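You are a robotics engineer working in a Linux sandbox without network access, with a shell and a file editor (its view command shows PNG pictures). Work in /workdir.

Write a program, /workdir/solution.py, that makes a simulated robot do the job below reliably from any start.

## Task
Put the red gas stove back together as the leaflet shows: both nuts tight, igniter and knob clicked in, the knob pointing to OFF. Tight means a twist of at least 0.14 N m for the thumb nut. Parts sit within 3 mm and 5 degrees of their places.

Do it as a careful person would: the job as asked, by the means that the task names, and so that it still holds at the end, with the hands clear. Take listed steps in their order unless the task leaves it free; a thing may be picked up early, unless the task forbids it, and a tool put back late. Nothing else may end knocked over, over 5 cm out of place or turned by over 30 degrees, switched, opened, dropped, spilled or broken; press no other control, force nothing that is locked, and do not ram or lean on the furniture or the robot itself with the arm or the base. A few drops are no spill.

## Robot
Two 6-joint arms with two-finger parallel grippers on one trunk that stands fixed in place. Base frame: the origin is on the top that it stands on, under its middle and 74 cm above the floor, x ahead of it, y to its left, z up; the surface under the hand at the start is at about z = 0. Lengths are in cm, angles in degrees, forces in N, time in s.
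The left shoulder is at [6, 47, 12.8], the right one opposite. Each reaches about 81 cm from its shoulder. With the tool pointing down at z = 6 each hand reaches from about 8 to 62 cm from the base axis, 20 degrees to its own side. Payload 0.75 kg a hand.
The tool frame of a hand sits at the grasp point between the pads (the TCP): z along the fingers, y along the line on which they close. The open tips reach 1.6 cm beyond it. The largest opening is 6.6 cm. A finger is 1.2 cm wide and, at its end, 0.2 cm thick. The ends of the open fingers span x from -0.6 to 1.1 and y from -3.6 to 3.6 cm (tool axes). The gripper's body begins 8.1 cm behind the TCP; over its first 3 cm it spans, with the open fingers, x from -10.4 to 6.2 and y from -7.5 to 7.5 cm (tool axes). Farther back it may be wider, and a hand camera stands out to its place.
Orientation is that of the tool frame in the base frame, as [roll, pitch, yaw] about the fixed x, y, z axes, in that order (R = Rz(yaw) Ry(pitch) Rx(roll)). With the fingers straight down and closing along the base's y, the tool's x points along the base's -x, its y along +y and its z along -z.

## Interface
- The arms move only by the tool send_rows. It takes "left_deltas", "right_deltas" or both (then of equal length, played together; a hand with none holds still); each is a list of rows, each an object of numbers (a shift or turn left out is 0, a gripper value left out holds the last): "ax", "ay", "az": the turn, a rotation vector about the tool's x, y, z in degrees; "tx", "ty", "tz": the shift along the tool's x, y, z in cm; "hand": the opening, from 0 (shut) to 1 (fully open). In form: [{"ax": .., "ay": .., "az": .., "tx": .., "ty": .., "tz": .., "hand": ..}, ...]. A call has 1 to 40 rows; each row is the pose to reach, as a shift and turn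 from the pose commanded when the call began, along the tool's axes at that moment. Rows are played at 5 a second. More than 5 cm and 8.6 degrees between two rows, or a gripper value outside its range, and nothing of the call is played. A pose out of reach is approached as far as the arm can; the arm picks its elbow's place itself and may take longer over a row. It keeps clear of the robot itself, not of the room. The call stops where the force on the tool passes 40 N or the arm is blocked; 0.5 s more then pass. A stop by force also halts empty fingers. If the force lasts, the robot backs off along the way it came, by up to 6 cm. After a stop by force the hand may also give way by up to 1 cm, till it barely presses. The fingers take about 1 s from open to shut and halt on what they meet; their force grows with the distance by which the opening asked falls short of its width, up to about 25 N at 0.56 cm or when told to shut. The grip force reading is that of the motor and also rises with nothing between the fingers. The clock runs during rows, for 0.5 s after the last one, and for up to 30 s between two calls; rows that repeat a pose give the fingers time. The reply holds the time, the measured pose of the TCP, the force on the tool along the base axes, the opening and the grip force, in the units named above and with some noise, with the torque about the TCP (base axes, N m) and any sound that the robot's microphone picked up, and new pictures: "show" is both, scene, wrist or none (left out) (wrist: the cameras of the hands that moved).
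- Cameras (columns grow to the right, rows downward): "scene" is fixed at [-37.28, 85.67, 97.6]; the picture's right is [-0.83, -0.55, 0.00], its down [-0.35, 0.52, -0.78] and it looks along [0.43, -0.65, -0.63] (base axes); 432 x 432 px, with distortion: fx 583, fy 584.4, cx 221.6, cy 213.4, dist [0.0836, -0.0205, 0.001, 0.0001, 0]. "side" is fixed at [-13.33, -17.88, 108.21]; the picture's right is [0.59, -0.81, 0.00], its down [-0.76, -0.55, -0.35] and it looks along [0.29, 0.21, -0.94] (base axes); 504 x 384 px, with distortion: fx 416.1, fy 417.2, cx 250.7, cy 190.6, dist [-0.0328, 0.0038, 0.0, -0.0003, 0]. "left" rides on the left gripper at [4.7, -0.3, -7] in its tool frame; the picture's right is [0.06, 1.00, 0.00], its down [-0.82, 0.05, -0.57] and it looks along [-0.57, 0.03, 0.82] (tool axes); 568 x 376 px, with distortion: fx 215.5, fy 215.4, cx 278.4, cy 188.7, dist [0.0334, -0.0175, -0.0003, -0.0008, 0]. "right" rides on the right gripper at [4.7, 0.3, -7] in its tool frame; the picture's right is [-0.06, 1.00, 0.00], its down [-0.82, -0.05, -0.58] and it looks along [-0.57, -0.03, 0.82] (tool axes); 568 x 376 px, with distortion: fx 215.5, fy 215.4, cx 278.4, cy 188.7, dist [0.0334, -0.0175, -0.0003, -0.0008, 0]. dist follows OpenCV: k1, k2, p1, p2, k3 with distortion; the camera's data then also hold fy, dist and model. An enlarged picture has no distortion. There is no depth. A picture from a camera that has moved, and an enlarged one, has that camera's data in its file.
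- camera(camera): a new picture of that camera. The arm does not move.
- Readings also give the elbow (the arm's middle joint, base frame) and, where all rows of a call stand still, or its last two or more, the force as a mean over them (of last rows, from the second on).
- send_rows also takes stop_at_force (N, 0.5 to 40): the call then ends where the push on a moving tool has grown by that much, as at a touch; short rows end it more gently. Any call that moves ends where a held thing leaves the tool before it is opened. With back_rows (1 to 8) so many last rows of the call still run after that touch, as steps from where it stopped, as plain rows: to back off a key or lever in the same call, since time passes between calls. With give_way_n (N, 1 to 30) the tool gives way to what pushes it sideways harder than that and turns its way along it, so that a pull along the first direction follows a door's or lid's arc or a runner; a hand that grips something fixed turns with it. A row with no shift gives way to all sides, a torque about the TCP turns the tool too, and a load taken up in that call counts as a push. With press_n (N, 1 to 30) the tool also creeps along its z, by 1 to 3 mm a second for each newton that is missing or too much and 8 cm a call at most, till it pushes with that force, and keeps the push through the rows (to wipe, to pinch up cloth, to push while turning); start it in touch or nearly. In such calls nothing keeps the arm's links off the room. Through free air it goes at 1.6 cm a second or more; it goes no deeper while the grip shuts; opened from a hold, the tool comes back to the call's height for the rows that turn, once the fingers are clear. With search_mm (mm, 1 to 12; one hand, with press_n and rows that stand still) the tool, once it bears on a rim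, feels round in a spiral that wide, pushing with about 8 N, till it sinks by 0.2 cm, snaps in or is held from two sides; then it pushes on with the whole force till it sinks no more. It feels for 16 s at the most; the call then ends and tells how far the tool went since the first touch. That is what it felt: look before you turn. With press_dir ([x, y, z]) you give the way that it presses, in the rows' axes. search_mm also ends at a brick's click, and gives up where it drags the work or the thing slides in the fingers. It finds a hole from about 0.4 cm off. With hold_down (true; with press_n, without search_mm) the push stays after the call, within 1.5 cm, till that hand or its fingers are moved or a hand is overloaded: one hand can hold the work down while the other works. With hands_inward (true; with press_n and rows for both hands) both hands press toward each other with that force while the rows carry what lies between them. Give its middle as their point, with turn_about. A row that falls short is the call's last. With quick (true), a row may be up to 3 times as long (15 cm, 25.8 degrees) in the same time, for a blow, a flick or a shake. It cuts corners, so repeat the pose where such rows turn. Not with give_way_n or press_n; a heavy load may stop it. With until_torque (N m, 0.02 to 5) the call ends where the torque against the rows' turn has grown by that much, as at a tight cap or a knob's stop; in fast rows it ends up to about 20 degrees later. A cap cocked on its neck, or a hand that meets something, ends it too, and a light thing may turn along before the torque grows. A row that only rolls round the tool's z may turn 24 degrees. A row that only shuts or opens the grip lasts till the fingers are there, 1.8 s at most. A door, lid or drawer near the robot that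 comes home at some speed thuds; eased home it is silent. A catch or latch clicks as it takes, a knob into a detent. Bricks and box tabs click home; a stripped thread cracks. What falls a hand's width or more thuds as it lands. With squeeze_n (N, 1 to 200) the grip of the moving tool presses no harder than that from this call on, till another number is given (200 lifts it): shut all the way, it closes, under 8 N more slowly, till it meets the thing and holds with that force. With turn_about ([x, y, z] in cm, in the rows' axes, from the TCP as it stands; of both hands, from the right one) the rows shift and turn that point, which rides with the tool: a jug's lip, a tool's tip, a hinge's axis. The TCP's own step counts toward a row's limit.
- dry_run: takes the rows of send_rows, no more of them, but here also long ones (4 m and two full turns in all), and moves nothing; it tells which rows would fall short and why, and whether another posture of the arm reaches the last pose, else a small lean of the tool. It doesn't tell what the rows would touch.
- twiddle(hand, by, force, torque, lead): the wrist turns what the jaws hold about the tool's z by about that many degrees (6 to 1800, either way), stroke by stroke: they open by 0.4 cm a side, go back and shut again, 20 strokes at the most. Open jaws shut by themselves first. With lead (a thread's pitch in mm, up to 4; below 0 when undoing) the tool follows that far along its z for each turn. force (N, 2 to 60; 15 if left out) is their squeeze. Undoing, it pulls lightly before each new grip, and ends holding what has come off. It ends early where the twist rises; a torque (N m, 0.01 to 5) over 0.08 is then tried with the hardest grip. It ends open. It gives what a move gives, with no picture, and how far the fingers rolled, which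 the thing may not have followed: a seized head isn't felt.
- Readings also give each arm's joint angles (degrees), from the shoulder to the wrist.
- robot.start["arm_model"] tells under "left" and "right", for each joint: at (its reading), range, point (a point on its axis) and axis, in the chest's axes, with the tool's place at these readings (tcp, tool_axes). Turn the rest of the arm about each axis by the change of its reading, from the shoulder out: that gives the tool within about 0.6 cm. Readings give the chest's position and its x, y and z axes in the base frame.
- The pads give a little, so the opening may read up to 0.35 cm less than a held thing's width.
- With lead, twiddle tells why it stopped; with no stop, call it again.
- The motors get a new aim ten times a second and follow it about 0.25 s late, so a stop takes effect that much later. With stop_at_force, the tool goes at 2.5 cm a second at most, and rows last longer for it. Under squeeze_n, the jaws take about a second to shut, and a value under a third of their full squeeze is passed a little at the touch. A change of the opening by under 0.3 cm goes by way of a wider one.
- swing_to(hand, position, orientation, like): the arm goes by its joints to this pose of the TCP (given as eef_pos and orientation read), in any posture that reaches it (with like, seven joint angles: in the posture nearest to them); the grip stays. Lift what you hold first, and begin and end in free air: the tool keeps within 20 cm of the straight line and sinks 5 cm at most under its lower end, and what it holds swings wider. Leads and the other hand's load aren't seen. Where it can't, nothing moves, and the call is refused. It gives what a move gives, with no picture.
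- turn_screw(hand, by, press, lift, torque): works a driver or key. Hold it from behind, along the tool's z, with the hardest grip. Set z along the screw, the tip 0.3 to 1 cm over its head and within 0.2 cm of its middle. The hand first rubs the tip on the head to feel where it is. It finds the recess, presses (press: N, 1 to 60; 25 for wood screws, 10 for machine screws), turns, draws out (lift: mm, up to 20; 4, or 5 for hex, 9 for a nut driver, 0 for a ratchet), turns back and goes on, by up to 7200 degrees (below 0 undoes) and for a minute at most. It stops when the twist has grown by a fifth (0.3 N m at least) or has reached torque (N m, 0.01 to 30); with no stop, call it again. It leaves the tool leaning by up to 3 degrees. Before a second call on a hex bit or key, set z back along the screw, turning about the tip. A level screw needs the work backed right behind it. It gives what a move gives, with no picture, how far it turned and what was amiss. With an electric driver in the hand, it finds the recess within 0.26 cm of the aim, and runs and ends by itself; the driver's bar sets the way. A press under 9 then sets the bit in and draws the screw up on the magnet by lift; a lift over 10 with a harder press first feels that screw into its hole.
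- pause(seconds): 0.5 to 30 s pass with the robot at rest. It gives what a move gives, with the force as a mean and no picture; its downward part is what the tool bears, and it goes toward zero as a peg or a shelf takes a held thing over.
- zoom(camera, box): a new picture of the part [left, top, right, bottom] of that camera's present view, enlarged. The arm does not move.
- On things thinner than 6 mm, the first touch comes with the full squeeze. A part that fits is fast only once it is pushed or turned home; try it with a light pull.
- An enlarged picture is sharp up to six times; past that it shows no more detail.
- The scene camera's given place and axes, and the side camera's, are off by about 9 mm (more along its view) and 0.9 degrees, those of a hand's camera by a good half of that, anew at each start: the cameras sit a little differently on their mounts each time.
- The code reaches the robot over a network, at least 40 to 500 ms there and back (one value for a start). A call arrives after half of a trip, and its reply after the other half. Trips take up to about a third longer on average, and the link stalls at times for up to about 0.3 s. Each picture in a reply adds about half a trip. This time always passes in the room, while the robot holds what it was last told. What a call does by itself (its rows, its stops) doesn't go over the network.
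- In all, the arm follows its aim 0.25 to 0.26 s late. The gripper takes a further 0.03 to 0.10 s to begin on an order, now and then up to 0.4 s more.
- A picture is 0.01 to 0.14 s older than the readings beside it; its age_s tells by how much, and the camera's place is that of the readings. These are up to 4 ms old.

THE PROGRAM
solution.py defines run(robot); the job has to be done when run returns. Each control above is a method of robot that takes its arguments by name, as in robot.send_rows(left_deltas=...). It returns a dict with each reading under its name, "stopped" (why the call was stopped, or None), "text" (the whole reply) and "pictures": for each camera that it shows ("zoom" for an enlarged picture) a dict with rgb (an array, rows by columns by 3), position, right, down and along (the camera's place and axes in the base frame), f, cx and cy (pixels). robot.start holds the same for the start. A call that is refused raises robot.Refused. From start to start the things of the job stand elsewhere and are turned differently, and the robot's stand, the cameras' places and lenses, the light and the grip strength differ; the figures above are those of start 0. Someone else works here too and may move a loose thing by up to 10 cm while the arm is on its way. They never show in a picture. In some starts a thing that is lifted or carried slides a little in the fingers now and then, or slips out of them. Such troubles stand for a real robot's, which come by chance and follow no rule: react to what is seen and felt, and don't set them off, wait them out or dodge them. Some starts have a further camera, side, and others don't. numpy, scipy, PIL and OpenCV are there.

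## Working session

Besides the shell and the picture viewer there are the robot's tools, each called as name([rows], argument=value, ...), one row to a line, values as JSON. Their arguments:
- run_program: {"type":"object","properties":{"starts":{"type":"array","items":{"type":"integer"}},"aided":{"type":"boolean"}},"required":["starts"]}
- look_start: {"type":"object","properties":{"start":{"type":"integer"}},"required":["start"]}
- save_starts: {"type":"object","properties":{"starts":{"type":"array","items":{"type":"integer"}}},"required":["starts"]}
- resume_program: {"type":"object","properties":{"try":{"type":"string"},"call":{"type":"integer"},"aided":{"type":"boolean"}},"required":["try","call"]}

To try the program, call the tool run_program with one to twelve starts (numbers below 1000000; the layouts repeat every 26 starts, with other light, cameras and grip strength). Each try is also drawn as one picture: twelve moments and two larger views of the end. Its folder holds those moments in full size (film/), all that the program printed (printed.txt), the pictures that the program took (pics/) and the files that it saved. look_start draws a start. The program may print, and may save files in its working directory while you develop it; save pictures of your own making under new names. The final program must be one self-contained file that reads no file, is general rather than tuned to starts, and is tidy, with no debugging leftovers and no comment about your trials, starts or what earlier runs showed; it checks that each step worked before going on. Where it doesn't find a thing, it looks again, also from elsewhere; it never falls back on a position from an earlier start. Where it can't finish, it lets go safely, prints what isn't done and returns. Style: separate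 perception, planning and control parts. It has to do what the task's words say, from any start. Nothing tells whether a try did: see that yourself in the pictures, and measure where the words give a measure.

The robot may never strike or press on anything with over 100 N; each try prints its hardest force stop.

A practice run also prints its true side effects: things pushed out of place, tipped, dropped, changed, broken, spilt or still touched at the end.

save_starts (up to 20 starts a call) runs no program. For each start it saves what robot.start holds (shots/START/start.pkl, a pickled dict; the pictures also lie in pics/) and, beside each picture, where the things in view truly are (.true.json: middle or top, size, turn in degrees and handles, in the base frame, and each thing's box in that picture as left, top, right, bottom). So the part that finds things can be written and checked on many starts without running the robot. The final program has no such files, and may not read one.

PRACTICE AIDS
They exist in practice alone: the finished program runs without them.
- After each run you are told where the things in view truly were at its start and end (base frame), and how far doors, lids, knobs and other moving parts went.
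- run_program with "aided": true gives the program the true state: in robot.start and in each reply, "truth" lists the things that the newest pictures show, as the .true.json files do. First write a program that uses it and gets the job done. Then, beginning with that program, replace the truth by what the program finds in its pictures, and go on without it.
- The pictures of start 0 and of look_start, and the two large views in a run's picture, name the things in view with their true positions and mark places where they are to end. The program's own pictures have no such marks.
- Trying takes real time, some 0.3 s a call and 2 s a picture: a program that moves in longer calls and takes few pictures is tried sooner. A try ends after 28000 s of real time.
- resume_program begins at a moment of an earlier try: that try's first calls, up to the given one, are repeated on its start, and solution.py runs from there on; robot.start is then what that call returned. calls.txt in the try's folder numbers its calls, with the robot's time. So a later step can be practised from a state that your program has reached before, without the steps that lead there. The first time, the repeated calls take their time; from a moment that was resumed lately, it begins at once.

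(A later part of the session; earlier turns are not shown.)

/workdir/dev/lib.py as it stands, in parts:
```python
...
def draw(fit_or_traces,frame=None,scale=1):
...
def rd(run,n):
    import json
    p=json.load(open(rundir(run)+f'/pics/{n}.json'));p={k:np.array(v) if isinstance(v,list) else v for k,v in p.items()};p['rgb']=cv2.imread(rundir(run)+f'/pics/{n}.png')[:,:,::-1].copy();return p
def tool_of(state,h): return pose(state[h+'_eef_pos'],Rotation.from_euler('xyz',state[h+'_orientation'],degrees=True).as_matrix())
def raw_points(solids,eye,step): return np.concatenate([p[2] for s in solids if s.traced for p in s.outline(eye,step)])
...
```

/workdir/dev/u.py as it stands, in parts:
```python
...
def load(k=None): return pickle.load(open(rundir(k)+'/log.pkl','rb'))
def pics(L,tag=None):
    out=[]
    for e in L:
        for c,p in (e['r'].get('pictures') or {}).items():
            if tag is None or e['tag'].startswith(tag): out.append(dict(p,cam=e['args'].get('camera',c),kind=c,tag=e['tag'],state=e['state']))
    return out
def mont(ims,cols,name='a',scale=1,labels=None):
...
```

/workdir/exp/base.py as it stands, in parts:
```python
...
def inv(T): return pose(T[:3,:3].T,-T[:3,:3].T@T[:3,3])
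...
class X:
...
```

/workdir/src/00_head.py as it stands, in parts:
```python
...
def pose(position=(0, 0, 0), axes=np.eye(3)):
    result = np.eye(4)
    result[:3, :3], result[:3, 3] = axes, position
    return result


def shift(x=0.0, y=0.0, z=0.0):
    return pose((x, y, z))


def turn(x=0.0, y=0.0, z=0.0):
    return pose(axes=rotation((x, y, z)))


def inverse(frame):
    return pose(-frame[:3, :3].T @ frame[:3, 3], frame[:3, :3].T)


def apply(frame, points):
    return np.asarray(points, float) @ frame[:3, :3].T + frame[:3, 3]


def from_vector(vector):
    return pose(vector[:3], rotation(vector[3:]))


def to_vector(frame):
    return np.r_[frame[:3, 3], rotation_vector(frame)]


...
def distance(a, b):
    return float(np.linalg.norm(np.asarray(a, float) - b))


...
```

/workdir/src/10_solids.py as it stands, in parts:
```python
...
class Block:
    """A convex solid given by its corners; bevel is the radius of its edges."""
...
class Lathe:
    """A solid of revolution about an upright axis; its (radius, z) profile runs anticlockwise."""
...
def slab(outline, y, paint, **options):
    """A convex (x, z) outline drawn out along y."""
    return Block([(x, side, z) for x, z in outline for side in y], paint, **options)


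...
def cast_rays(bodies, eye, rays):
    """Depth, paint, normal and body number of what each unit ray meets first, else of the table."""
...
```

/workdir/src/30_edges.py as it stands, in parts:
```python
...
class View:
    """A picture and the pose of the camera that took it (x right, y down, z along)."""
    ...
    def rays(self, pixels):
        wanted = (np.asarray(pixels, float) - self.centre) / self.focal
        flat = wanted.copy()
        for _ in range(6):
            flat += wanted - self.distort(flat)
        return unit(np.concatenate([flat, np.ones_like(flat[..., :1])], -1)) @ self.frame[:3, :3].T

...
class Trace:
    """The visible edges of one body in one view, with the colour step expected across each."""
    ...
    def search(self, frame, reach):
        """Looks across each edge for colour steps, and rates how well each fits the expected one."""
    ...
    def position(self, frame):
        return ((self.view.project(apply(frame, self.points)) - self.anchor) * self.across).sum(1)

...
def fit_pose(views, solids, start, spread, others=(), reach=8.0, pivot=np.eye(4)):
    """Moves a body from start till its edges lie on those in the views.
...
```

View /workdir/view/a.png

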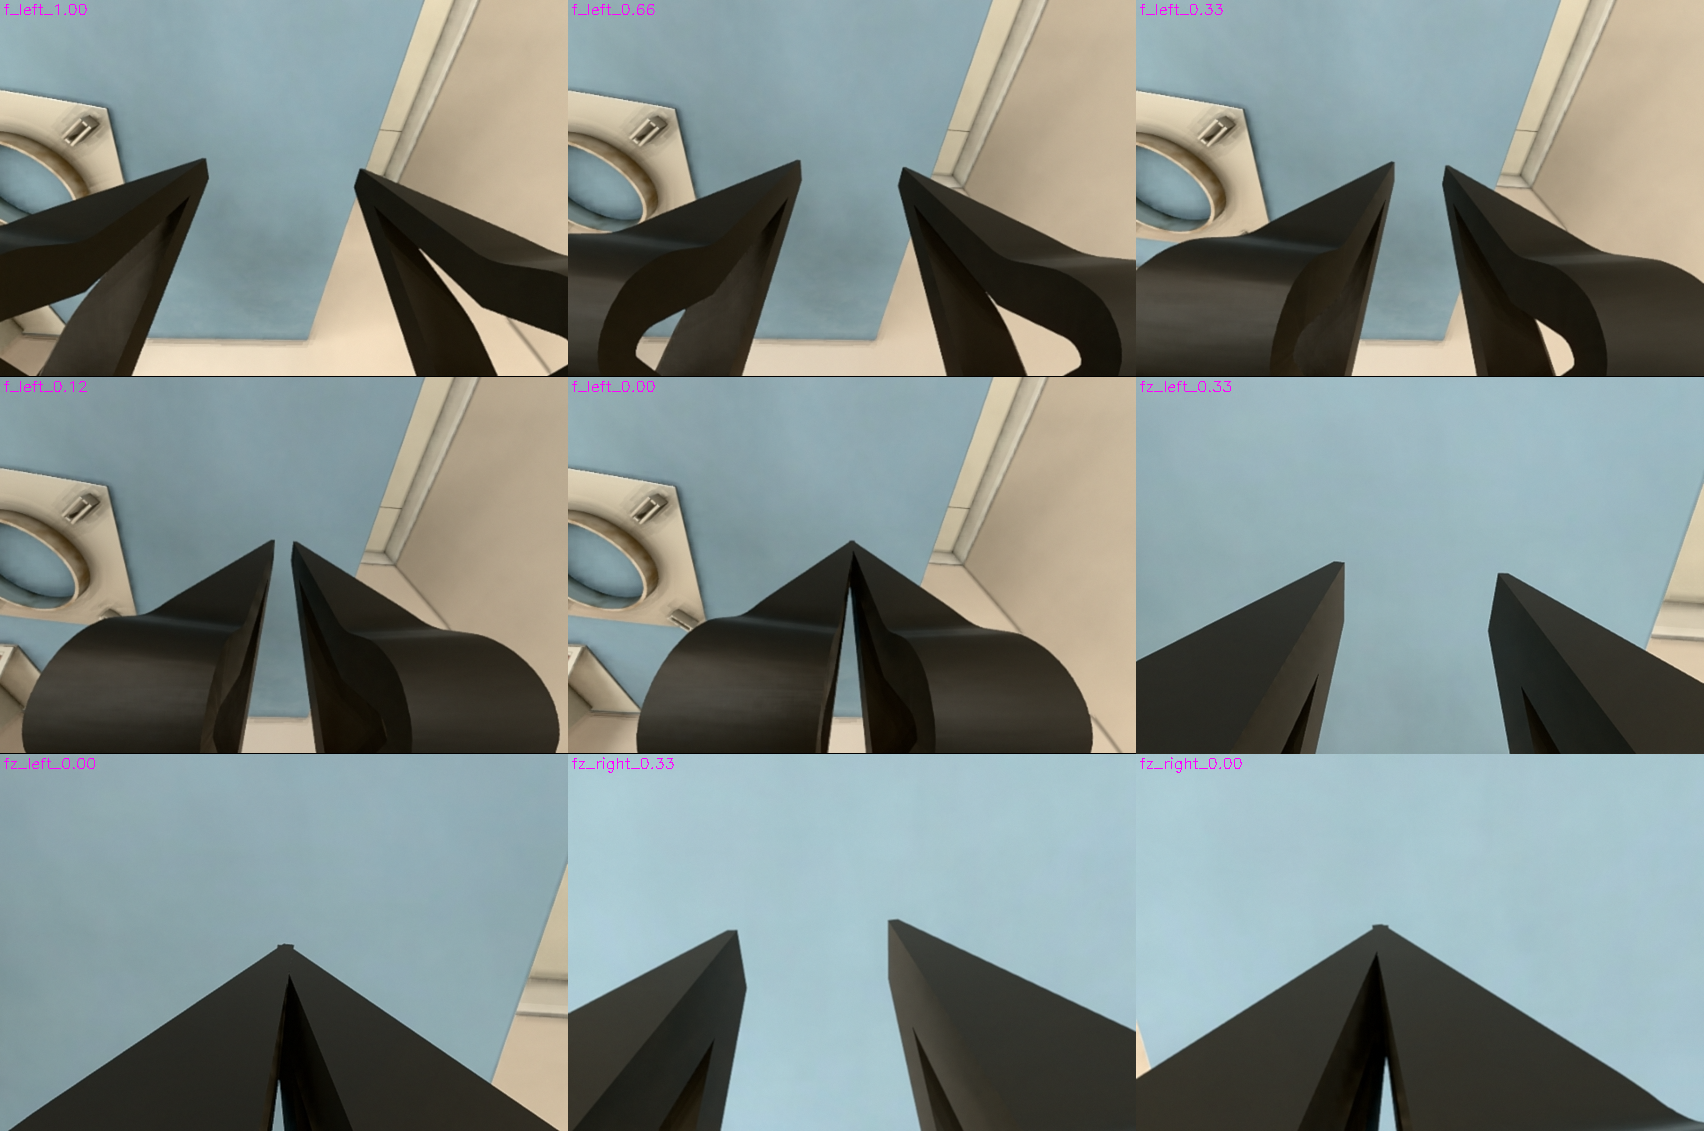

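View /workdir/view/b.png

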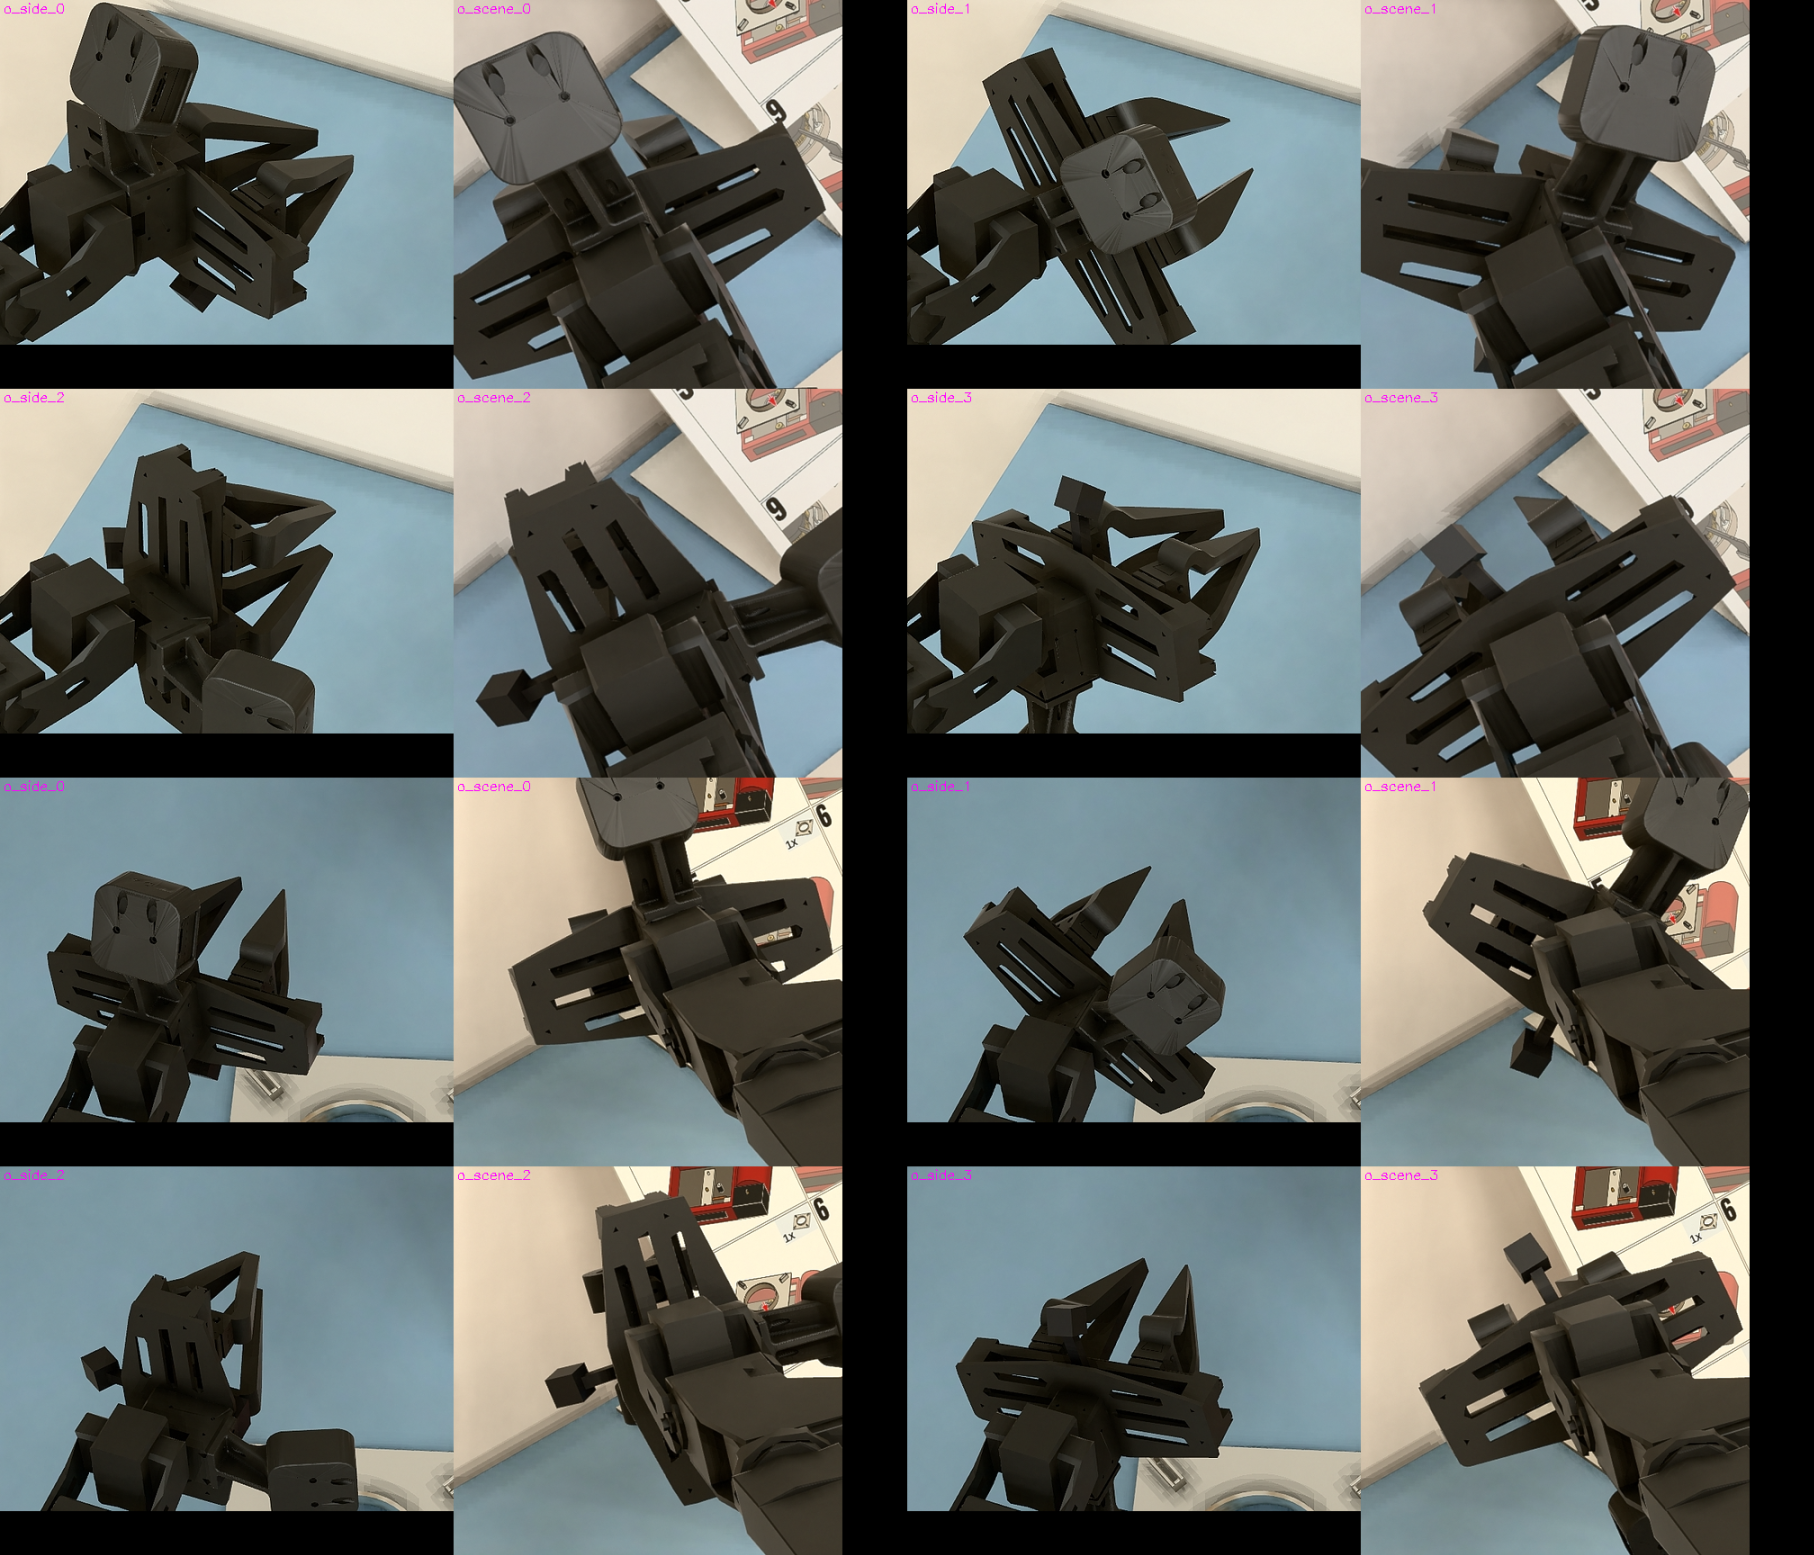

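```bash
cd /workdir/dev; cat >> lib.py <<'E'
def measure2(make,D,free,views,frames,others,group=None,spread=(3,3,3,6,6,6),rounds=(6,4,3,2),sig=None):
    """like measure, but make(D,i) per view and poses shared by group (a common correction in the body's frame)"""
    D=dict(D);D0=dict(D);group=list(range(len(views))) if group is None else group;G=max(group)+1;f0=[f.copy() for f in frames];n=len(free);sig=sig or {};X=np.zeros((G,6))
    spread=np.broadcast_to(np.array(spread,float),(G,6))
    for reach in rounds:
        frames=[f@from_vector(X[g]) for f,g in zip(f0,group)];N=n+6*G;trs=[];Js=[]
        for i,v in enumerate(views):
            S=make(D,i);t=Trace(v,S,frames[i],others[i]);t.search(frames[i],reach);eye=apply(inverse(frames[i]),v.frame[:3,3]);base=raw_points(S,eye,t.step);J=np.zeros((len(t.points),N));P0=t.points
            for j,k in enumerate(free):
                for sg in (1,-1):
                    q=raw_points(make({**D,k:D[k]+sg*1e-3},i),eye,t.step)
                    if len(q)==len(base) and np.abs(q-base).max()<.02:
                        t.points=q[t.index];J[:,j]=t.position(frames[i])/1e-3*sg;break
            t.points=P0
            for j in range(6): J[:,n+6*group[i]+j]=t.position(f0[i]@from_vector(X[group[i]]+np.eye(6)[j]*.01))/.01
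            trs.append(t);Js.append(J)
        x=np.zeros(N);pr=np.r_[[1/sig.get(k,.5)**2 for k in free],1/spread.ravel()**2];x0=np.r_[[D0[k]-D[k] for k in free],-X.ravel()]
        for width in np.geomspace(reach,max(reach/3,.7),6):
            H=np.diag(pr);g=pr*(x0-x);res=[];sup=[]
            for t,J in zip(trs,Js):
                gaps=t.offsets-(J@x)[:,None];w=t.merit/(1+(gaps/width)**2)**2;b=w.argmax(1);r=np.arange(len(b));w=w[r,b];gp=np.where(w>0,gaps[r,b],0)
                H=H+(J.T*w)@J;g=g+(J.T*w)@gp;res.append(gp[w>.15]);sup.append((w>.15).mean())
            x=x+np.linalg.solve(H,g)
        for j,k in enumerate(free): D[k]+=x[j]
        X+=x[n:].reshape(G,6)
    sd=np.sqrt(np.diag(np.linalg.inv(H)));frames=[f@from_vector(X[g]) for f,g in zip(f0,group)]
    print(' '.join(f'{k}={D[k]:.3f}({sd[j]:.3f})' for j,k in enumerate(free)),'| rms %.2f'%np.concatenate(res).std(),np.round(sup,2))
    fits=[]
    for i,v in enumerate(views):
        t=Trace(v,make(D,i),frames[i],others[i]);t.search(frames[i],2);fits.append(Fit(frames[i],0,0,X[group[i]],[t]))
    return D,fits
E
cat > m_finger.py <<'E'
from lib import *
P=[];G=[]
for k,(run,h) in enumerate(itertools.product(['008_start8','008_start34'],['left','right'])):
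    for p in pics(load(run),'f_'+h)+pics(load(run),'fz_'+h):
        if p['state'][h+'_width']>.5: P.append(p);G.append(k)
def make(D,i):
    g=type('G',(),D);w=P[i]['state'][P[i]['cam']+'_width']/2
    return [Block([(x,s*(w+y),z) for x,y,z in [(g.a,g.y0,1.6),(-g.a,g.y0,1.6),(g.a,g.y0+g.t,1.6),(-g.a,g.y0+g.t,1.6),(g.xb,g.yi,g.zb),(-g.xc,g.yi,g.zb),(g.xb,g.yo,g.zb),(-g.xc,g.yo,g.zb)]],'finger') for s in(-1,1)]
D=dict(a=.6,y0=-.05,t=.1,xb=2.,xc=2.,yi=.2,yo=2.,zb=-2.5)
V=[View(p) for p in P];F=[tool_of(p['state'],p['cam']) for p in P]
for v,f in zip(V,F): v.frame=inverse(f)@v.frame;v.frame=shift(z=50)@turn(x=180)@v.frame
F=[shift(z=50)@turn(x=180)]*len(V)
D,fits=measure2(make,D,'a y0 t xb xc yi yo'.split(),V,F,[[]]*len(V),G,spread=(.4,.4,.4,.5,.5,.5),rounds=(40,25,16,8,4,3,2),sig=dict(a=.1,t=.05,y0=.1))
print(np.array([fits[G.index(k)].spread for k in range(4)]))
mont([draw(f)[0] for f in fits[:9]],3)
E
python3 m_finger.py
```

```text
a=0.498(0.004) y0=0.005(0.002) t=0.172(0.007) xb=1.290(0.019) xc=1.927(0.023) yi=0.390(0.004) yo=1.937(0.012) | rms 0.34 [0.5  0.46 0.54 0.54 0.76 0.39 0.31 0.52 0.48 0.68 0.35 0.49 0.51 0.52 0.69 0.12 0.13 0.12 0.1  0.11]
[[-0.209  0.16  -0.369 -0.288 -0.674  0.434]
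 [-0.124 -0.26   0.232  0.675 -0.199  0.124]
 [ 0.394  0.064 -0.046 -0.438 -0.43   0.007]
 [ 1.188 -0.188 -1.49  -1.469  1.753 -2.684]]
```

View /workdir/view/a.png

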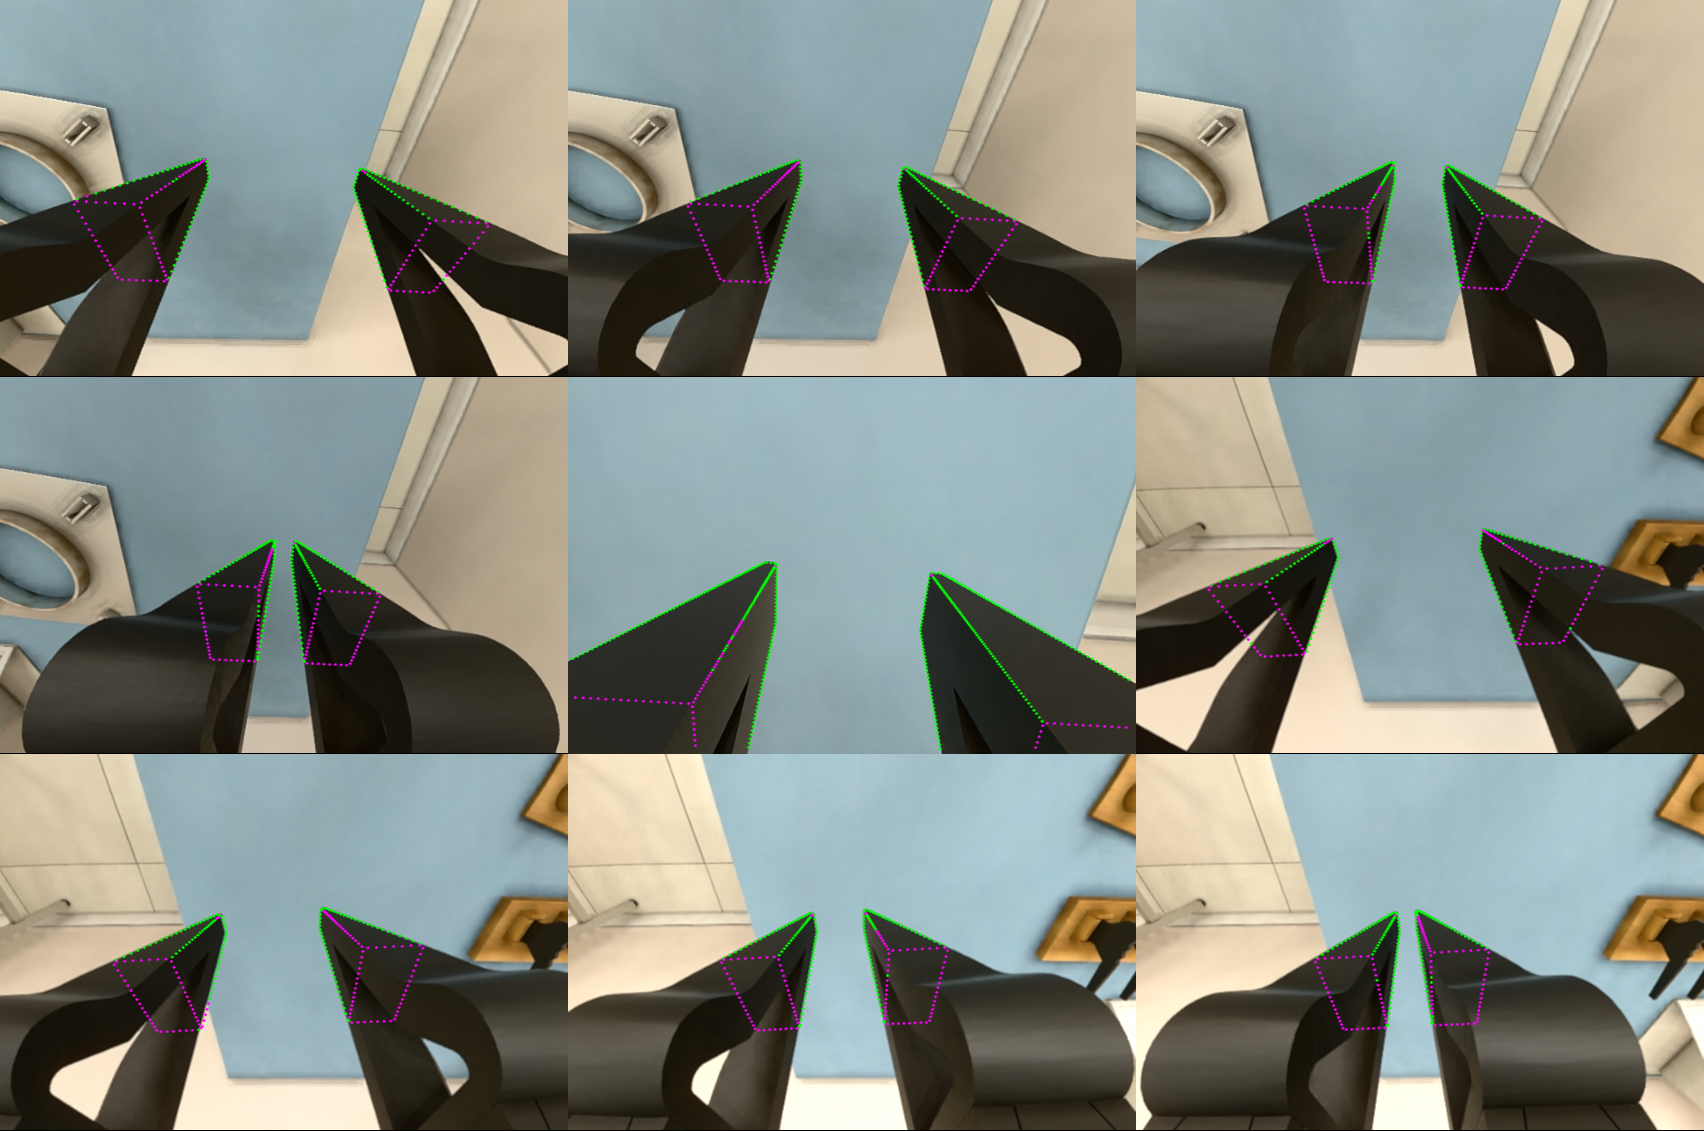

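```bash
cd /workdir/dev; cat > m_finger2.py <<'E'
from lib import *
def fing(w):
    S=[]
    for s in(-1,1):
        def sec(z,x,y): return [(a,s*(w/2+b),z) for a in x for b in y]
        mid=sec(-2.5,(-1.93,1.29),(.39,1.94))
        S+=[Block(sec(1.6,(-.5,.5),(0,.17))+mid,'finger'),Block(mid+sec(-4.3,(-2.6,1.65),(.55,2.7))+sec(-5.4,(-3,2.6),(.6,2.8))+sec(-8,(-3,2.6),(.6,2.8)),'finger',traced=False)]
    return S
R=[];ims=[]
for s in list(range(27))+[34,60,1008,5555,77777,123456]:
    st=pickle.load(open(f'../shots/{s}/start.pkl','rb'))
    for h in('left','right'):
        v=View(st['pictures'][h]);T=tool_of(st,h);M=inverse(T)@v.frame
        F=shift(z=50)@turn(x=180);v.frame=F@M
        f=max((fit_pose([v],fing(st[h+'_width']),F@shift(a,b),(.5,.5,.4,.5,.5,.5),[],12) for a in(-.6,0,.6) for b in(-.6,0,.6)),key=lambda f:f.support)
        R.append(np.r_[f.support,to_vector(inverse(F)@f.frame),to_vector(M)]);print(s,h,R[-1])
        if s<2:
            im=draw(f)[0];yy,xx=np.mgrid[0:376:4,0:568:4];px=np.c_[xx.ravel(),yy.ravel()]
            o=cast_rays([(fing(6.6),f.frame)],v.frame[:3,3],v.rays(px))[3]==0;im[px[o,1],px[o,0]]=(255,255,0);ims.append(im)
R=np.array(R);ok=R[:,0]>.5;print(ok.mean(),R[ok].mean(0),R[ok].std(0));mont(ims,2)
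m=st['arm_model']['left'];print(m)
E
python3 m_finger2.py | tail -22
```

```text
23 left [  0.513   0.546   0.035   0.54   -0.032   0.257  -0.173   4.75   -0.263  -6.983 -28.164 -26.457  83.523]
23 right [  0.568   0.186  -0.223   1.235   0.443  -0.294  -0.273   4.708   0.219  -6.8   -27.003 -28.575  90.131]
24 left [  0.32    1.042  -0.438  -0.802  -0.276   0.208  -0.039   4.699  -0.309  -6.97  -28.081 -26.41   83.658]
24 right [  0.546   0.125   0.345   0.592   0.394  -0.195  -0.296   4.707   0.357  -6.801 -26.821 -28.461  90.271]
25 left [  0.662   0.062  -0.56    0.072   0.075  -0.685   0.135   4.788  -0.307  -7.01  -28.076 -26.439  83.647]
25 right [  0.603   0.387  -0.203   0.876   0.044  -0.411  -0.056   4.685   0.219  -6.808 -26.849 -28.572  90.222]
26 left [  0.948   0.315  -0.429   0.529   0.242  -0.38    0.432   4.691  -0.258  -6.98  -28.016 -26.389  83.615]
26 right [  0.831   0.28    0.102   0.218  -0.052  -0.62    0.207   4.77    0.334  -6.85  -26.867 -28.538  90.172]
34 left [  0.925   0.426   0.046  -0.009  -0.091  -0.183   0.075   4.703  -0.288  -6.972 -28.076 -26.495  83.535]
34 right [  0.297   0.207  -0.791  -0.414   0.522   0.275  -0.28    4.897   0.336  -6.777 -26.837 -28.545  90.18 ]
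60 left [  0.905   0.609  -0.503  -0.518  -0.289  -0.499   0.717   4.704  -0.316  -7.012 -28.083 -26.37   83.617]
60 right [  0.684  -0.118   0.015   0.126   0.219  -0.12    0.048   4.696   0.336  -6.847 -26.925 -28.457  90.205]
1008 left [  0.899   0.551  -0.467  -0.445  -0.151  -0.54    0.877   4.701  -0.256  -6.98  -28.055 -26.393  83.622]
1008 right [  0.675   0.446  -0.067   0.702  -0.051  -0.099   0.331   4.815   0.323  -6.817 -26.859 -28.59   90.204]
5555 left [  0.637   0.12   -0.219  -0.36   -0.015  -0.14    0.095   4.73   -0.313  -6.973 -28.097 -26.47   83.566]
5555 right [  0.414   0.319  -0.721  -0.002   0.532   0.051  -0.229   4.666   0.301  -6.799 -26.911 -28.533  90.129]
77777 left [  0.887   0.496  -0.032   0.008   0.855  -0.272  -0.57    4.703  -0.326  -7.012 -27.923 -26.467  83.687]
77777 right [  0.798   0.521   0.3    -0.464  -0.056  -0.75   -0.054   4.698   0.346  -6.878 -26.754 -28.595  90.273]
123456 left [  0.924  -0.492  -0.228  -0.085  -0.144  -0.095   0.227   4.682  -0.33   -7.    -28.161 -26.532  83.629]
123456 right [  0.682   0.654   0.432   0.66   -0.264   0.005  -0.219   4.757   0.368  -6.867 -26.956 -28.663  90.195]
0.8333333333333334 [  0.755   0.206   0.034   0.217   0.07   -0.232   0.006   4.723  -0.018  -6.92  -27.535 -27.408  86.62 ] [0.122 0.359 0.346 0.493 0.224 0.278 0.33  0.047 0.289 0.092 0.606 1.046 3.286]
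{'at': [0.19, -4.08, 0.0, 92.16, -0.14, 92.46, 0.21], 'range': [[-175.0, 175.0], [-104.0, 70.0], [0.0, 0.0], [2.0, 178.0], [-175.0, 175.0], [-105.0, 126.0], [-175.0, 175.0]], 'point': [[6.0, 47.0, -4.8], [6.0, 47.0, 0.0], [6.0, 47.0, 0.0], [9.81, 46.99, 30.35], [29.8, 46.92, 31.02], [39.79, 46.89, 31.35], [39.69, 46.91, 20.88]], 'axis': [[0.0, 0.0, -1.0], [0.0033, 1.0, 0.0], [0.0, 0.0, 0.0], [0.0033, 1.0, 0.0], [-0.9994, 0.0033, -0.0334], [0.0032, 1.0, 0.0024], [0.0095, -0.0024, 1.0]], 'slides': [False, False, False, False, False, False, False], 'tcp': [39.61, 46.94, 11.38], 'tool_axes': [[-1.0, -0.0013, 0.0087], [-0.0013, 1.0, 0.0024], [-0.0087, 0.0024, -1.0]]}
```

View /workdir/view/a.png

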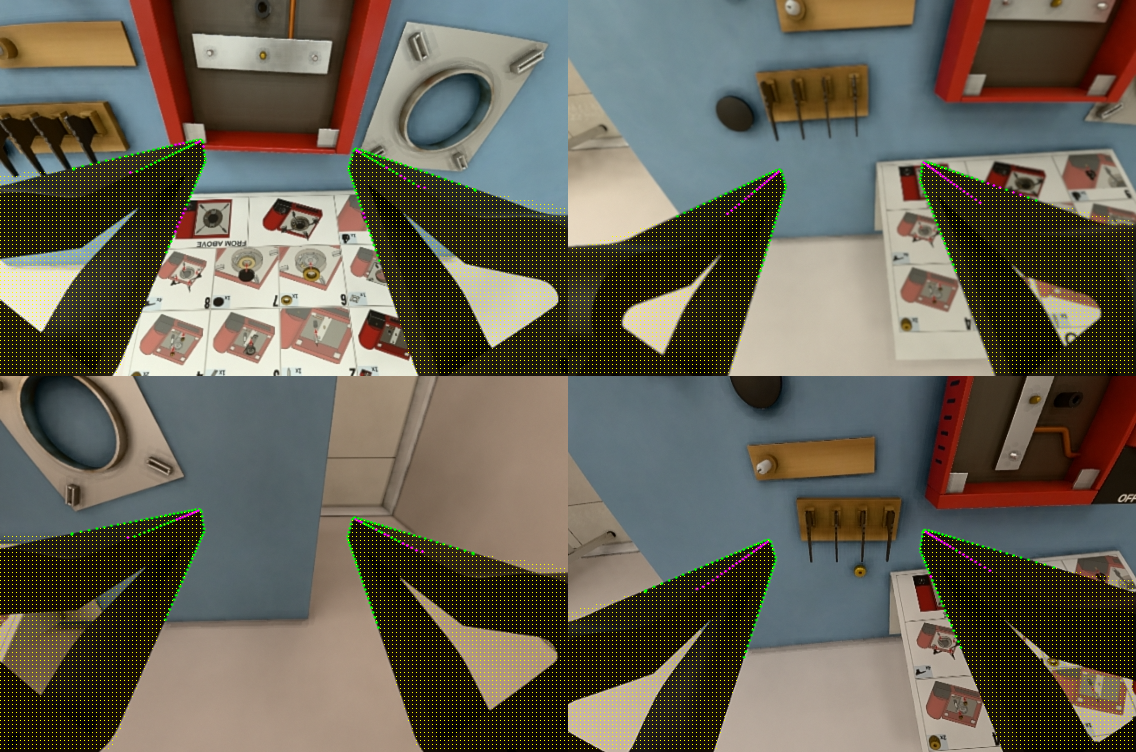

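```bash
cd /workdir/dev; cat > m_parts.py <<'E'
from lib import *
def fing(w):
    S=[]
    for s in(-1,1):
        def sec(z,x,y): return [(a+.3,s*(w/2+b),z) for a in x for b in y]
        mid=sec(-2.5,(-1.93,1.29),(.39,1.94))
        S+=[Block(sec(1.6,(-.5,.5),(0,.17))+mid,'finger'),Block(mid+sec(-4.3,(-2.6,1.65),(.55,2.7))+sec(-5.4,(-3,2.6),(.6,2.8))+sec(-8,(-3,2.6),(.6,2.8)),'finger',traced=False)]
    return S
def body(D,i=0):
    g=type('G',(),D)
    return [box((-g.w,g.w),(-7.2,7.2),(0,g.t),'cast'),*[Lathe([(g.hr,g.t+.01),(0,g.t+.01)],'unknown',at=(0,s*g.hy)) for s in(-1,1)],
      Lathe([(g.nr,g.t),(g.nr,g.cz),(g.R,g.cz),(g.R,g.H),(g.ri,g.H),(g.rj,g.H-.2),(g.rj,g.fz),(g.br,g.fz),(g.br,1),(0,1)],'cast')]
def plate(D,i=0):
    g=type('G',(),D);a=9.25
    S=[box((-a,a),(-a,a),(0,g.t),'steel'),Lathe([(g.ro,g.t),(g.ro,g.H),(g.ri,g.H),(g.ri,g.t+.005)],'steel'),Lathe([(g.ri,g.t+.01),(0,g.t+.01)],'unknown')]
    for k in range(4):
        F=turn(z=45+90*k)
        S+=[box((g.s0,g.s1),(-g.sw,g.sw),(g.t,g.sh),'steel',F),box((g.o0,g.o1),(-g.ow,g.ow),(g.sh,g.sh+.01),'unknown',F)]
    return S
def ring(D,i=0):
    g=type('G',(),D)
    return [Lathe([(g.ri,0),(g.rs,0),(g.rs,g.z1),(g.R,g.z1),(g.R,g.H),(g.ri,g.H),(g.ri,0)],'brass')]
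def cap(D,i=0):
    g=type('G',(),D)
    return [Lathe([(0,0),(g.rs,0),(g.rs,g.z1),(g.R,g.z1),(g.R,g.z2),(0,g.H)],'black')]
def knob(D,i=0):
    g=type('G',(),D)
    return [rod(g.R,(0,g.z1),'black'),box((-g.l,g.l),(-g.w,g.w),(g.z1-.3,g.H),'black',bevel=.2),box((g.p0,g.p1),(-g.pw,g.pw),(g.H,g.H+.01),'white')]
def nut(D,i=0):
    g=type('G',(),D)
    return [Lathe([(g.h,0),(g.R,0),(g.R,g.z1),(g.r2,g.H),(g.h,g.H),(g.h,0)],'brass'),Lathe([(g.h,g.H-.01),(0,g.H-.01)],'unknown')]
def ign(D,i=0):
    g=type('G',(),D)
    return [box((-14.5+g.bx,2.5+g.bx),(-2.2,2.2),(0,g.t),'wood'),rod(g.hr,(g.t,g.hz),'wood'),Lathe([(g.R,g.hz),(g.R,g.z1),(g.r2,g.z2),(0,g.z2)],'white'),rod(g.er,(g.z2,g.H),'cast')]
def prong(D,i=0):
    g=type('G',(),D);S=[box((-3.5+g.bx,3.5+g.bx),(-8,8),(0,g.bt),'wood')]
    for y in(-6,-2,2,6):
        Y=(y-g.th,y+g.th)
        S+=[box((-g.hx,g.hx),(y-g.hy,y+g.hy),(g.bt,g.hz),'wood'),slab([(-g.tw,1.2),(g.tw,1.2),(g.tw,g.z0+.1),(-g.tw,g.z0+.1)],Y,'black'),
          slab([(-g.tw,g.z0),(g.tw,g.z0),(g.x1,g.z1),(g.x1,g.H),(-g.x3,g.H),(-g.x2,g.z2)],Y,'black'),slab([(g.x1-.01,g.z1),(g.x4,g.z4),(g.x4,g.H),(g.x1-.01,g.H)],Y,'black')]
    return S
M=dict(body=(body,dict(w=1.3,t=.25,hr=.38,hy=5.8,nr=1.2,cz=3.4,R=2.8,H=4.8,ri=2.35,rj=2.2,fz=4.,br=.95),shift(15.5,29.5)@turn(z=28),['R']),
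 plate=(plate,dict(t=.2,ro=5.55,ri=5.2,H=2.,s0=8.6,s1=11.8,sw=.6,sh=1.4,o0=9,o1=11.4,ow=.25),shift(38.9,30.2)@turn(z=-6),[]),
 ring=(ring,dict(ri=1.7,rs=2.2,z1=.5,R=2.9,H=1.7),shift(14.8,3.3),['R','H','rs']),
 cap=(cap,dict(rs=1.6,z1=.4,R=2.8,z2=1.3,H=1.6),shift(10.6,-10),['R','H','rs']),
 knob=(knob,dict(R=1.8,z1=1.2,l=1.7,w=.6,H=2.8,p0=.3,p1=1.5,pw=.17),shift(13.9,-20.9)@turn(z=-149-90),['R','H']),
 nut=(nut,dict(h=.3,R=1.07,z1=1.3,r2=.9,H=1.6),shift(19.9,-43.4),['H','R']),
 ign=(ign,dict(bx=0,t=.6,hr=1.1,hz=1.9,R=.6,z1=4.7,r2=.35,z2=5.,er=.1,H=6.3),shift(30.8,-32.4)@turn(z=-106),['H']),
 prong=(prong,dict(bx=0,bt=1.,hx=1.6,hy=.6,hz=2.4,th=.15,tw=1.1,z0=2.7,x1=1.7,z1=4.3,H=5.5,x3=2.2,x2=2.2,z2=4.,x4=5.8,z4=5.1),shift(41.9,-25.45)@turn(z=-3),['H']))
def views_of(n):
    P=[p for p in pics(load(6)) if p['tag'] in('side_'+n,'scene_'+n)]
    P+=[p for p in pics(load(6 if n in('body','plate','ring') else 7),'w_'+n)]
    if n=='plate': P+=[rd(3,'007_zoom')]
    if n=='body': P+=[rd(3,'008_zoom')]
    if n=='prong': P+=[rd(3,'009_zoom')]
    return P
def coarse(v,S,F,o):
    px=v.focal[0]/distance(v.frame[:3,3],F[:3,3])
    R=v.frame[:3,:3];best=None
    for a in(-1.6,-.8,0,.8,1.6):
      for b in(-1.6,-.8,0,.8,1.6):
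        f=fit_pose([v],S,pose(R@[a,b,0])@F,(.7,.7,.7,1,1,2),o,min(40,max(6,.5*px)))
        sc=f.support*np.sqrt(f.points)
        if best is None or sc>best[0]: best=(sc,f)
    return best[1]
if __name__=='__main__':
  for n in sys.argv[1:]:
    make,D,F0,fixed=M[n];P=views_of(n);V=[View(p) for p in P]
    O=[[(fing(6.4),tool_of(p['state'],p['cam']))] if p.get('cam') in('left','right') else [] for p in P]
    F=[coarse(v,make(D),F0,o) for v,o in zip(V,O)];print(n,[round(f.support,2) for f in F])
    D2,F=measure2(make,D,[k for k in D if k not in fixed],V,[f.frame for f in F],O,spread=(1,1,1,1,1,2),rounds=(12,8,6,4,3,2),sig={k:.3 for k in D})
    pickle.dump((D2,[f.frame for f in F]),open(f'part_{n}.pkl','wb'))
    ims=[draw(f)[0] for f,p in zip(F,P) if not p.get('tag','').endswith('full')];mont(ims,len(ims),'p_'+n)
E
(python3 m_parts.py body ring cap prong > o1.txt 2>&1 &  python3 m_parts.py plate knob nut ign > o2.txt 2>&1; wait); cat o1.txt o2.txt
python3 -c "
from u import *
mont([cv2.imread(f'../view/p_{n}.png')[:,:,::-1] for n in ['body','plate','prong','ign']],1,'a',scale=.7)
mont([cv2.imread(f'../view/p_{n}.png')[:,:,::-1] for n in ['ring','cap','knob','nut']],1,'b',scale=.7)"
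```

```text
body [0.66, 0.62, 0.67, 0.32, 0.9, 0.72, 0.66]
w=1.379(0.003) t=0.263(0.011) hr=0.387(0.006) hy=5.801(0.009) nr=1.334(0.010) cz=3.724(0.023) H=4.816(0.020) ri=2.240(0.006) rj=2.295(0.006) fz=4.045(0.019) br=0.893(0.006) | rms 0.23 [0.88 0.91 0.89 0.27 0.91 0.9  0.85]
ring [0.52, 0.6, 0.8, 0.54, 0.82, 0.65]
ri=1.620(0.006) z1=1.202(0.039) | rms 0.24 [0.52 0.6  0.72 0.67 0.72 0.57]
cap [0.92, 0.93, 1.0, 0.96, 1.0, 0.74]
z1=0.458(0.189) z2=1.260(0.189) | rms 0.28 [0.76 0.89 1.   0.7  0.96 0.88]
prong [0.54, 0.49, 0.39, 0.33, 0.5, 0.47, 0.62]
bx=1.013(0.008) bt=1.119(0.010) hx=1.635(0.008) hy=0.676(0.005) hz=2.345(0.019) th=0.147(0.001) tw=1.100(0.012) z0=3.033(0.030) x1=2.006(0.021) z1=4.441(0.012) x3=1.993(0.014) x2=1.986(0.015) z2=4.214(0.031) x4=6.001(0.012) z4=4.940(0.011) | rms 0.21 [0.61 0.68 0.51 0.45 0.63 0.73 0.68]
plate [0.82, 0.75, 0.88, 0.84, 0.88]
t=0.005(0.022) ro=5.504(0.009) ri=5.187(0.005) H=1.752(0.023) s0=8.592(0.012) s1=11.456(0.017) sw=0.498(0.006) sh=1.224(0.023) o0=8.779(0.015) o1=11.262(0.021) ow=0.294(0.005) | rms 0.17 [0.73 0.71 0.82 0.85 0.83]
knob [0.83, 0.61, 0.82, 0.62, 0.8, 0.75]
z1=1.180(0.013) l=1.708(0.005) w=0.544(0.004) p0=0.198(0.009) p1=1.468(0.011) pw=0.159(0.003) | rms 0.26 [0.76 0.59 0.76 0.61 0.7  0.71]
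nut [0.65, 0.82, 0.65, 0.53]
h=0.319(0.003) z1=1.280(0.074) r2=1.035(0.012) | rms 0.35 [0.72 0.67 0.82 0.65]
ign [0.86, 0.8, 0.84, 0.72, 0.89, 0.67]
bx=0.006(0.008) t=0.504(0.013) hr=1.101(0.005) hz=1.861(0.016) R=0.601(0.003) z1=4.579(0.024) r2=0.405(0.012) z2=5.001(0.016) er=0.112(0.003) | rms 0.23 [0.84 0.68 0.82 0.72 0.85 0.69]
```

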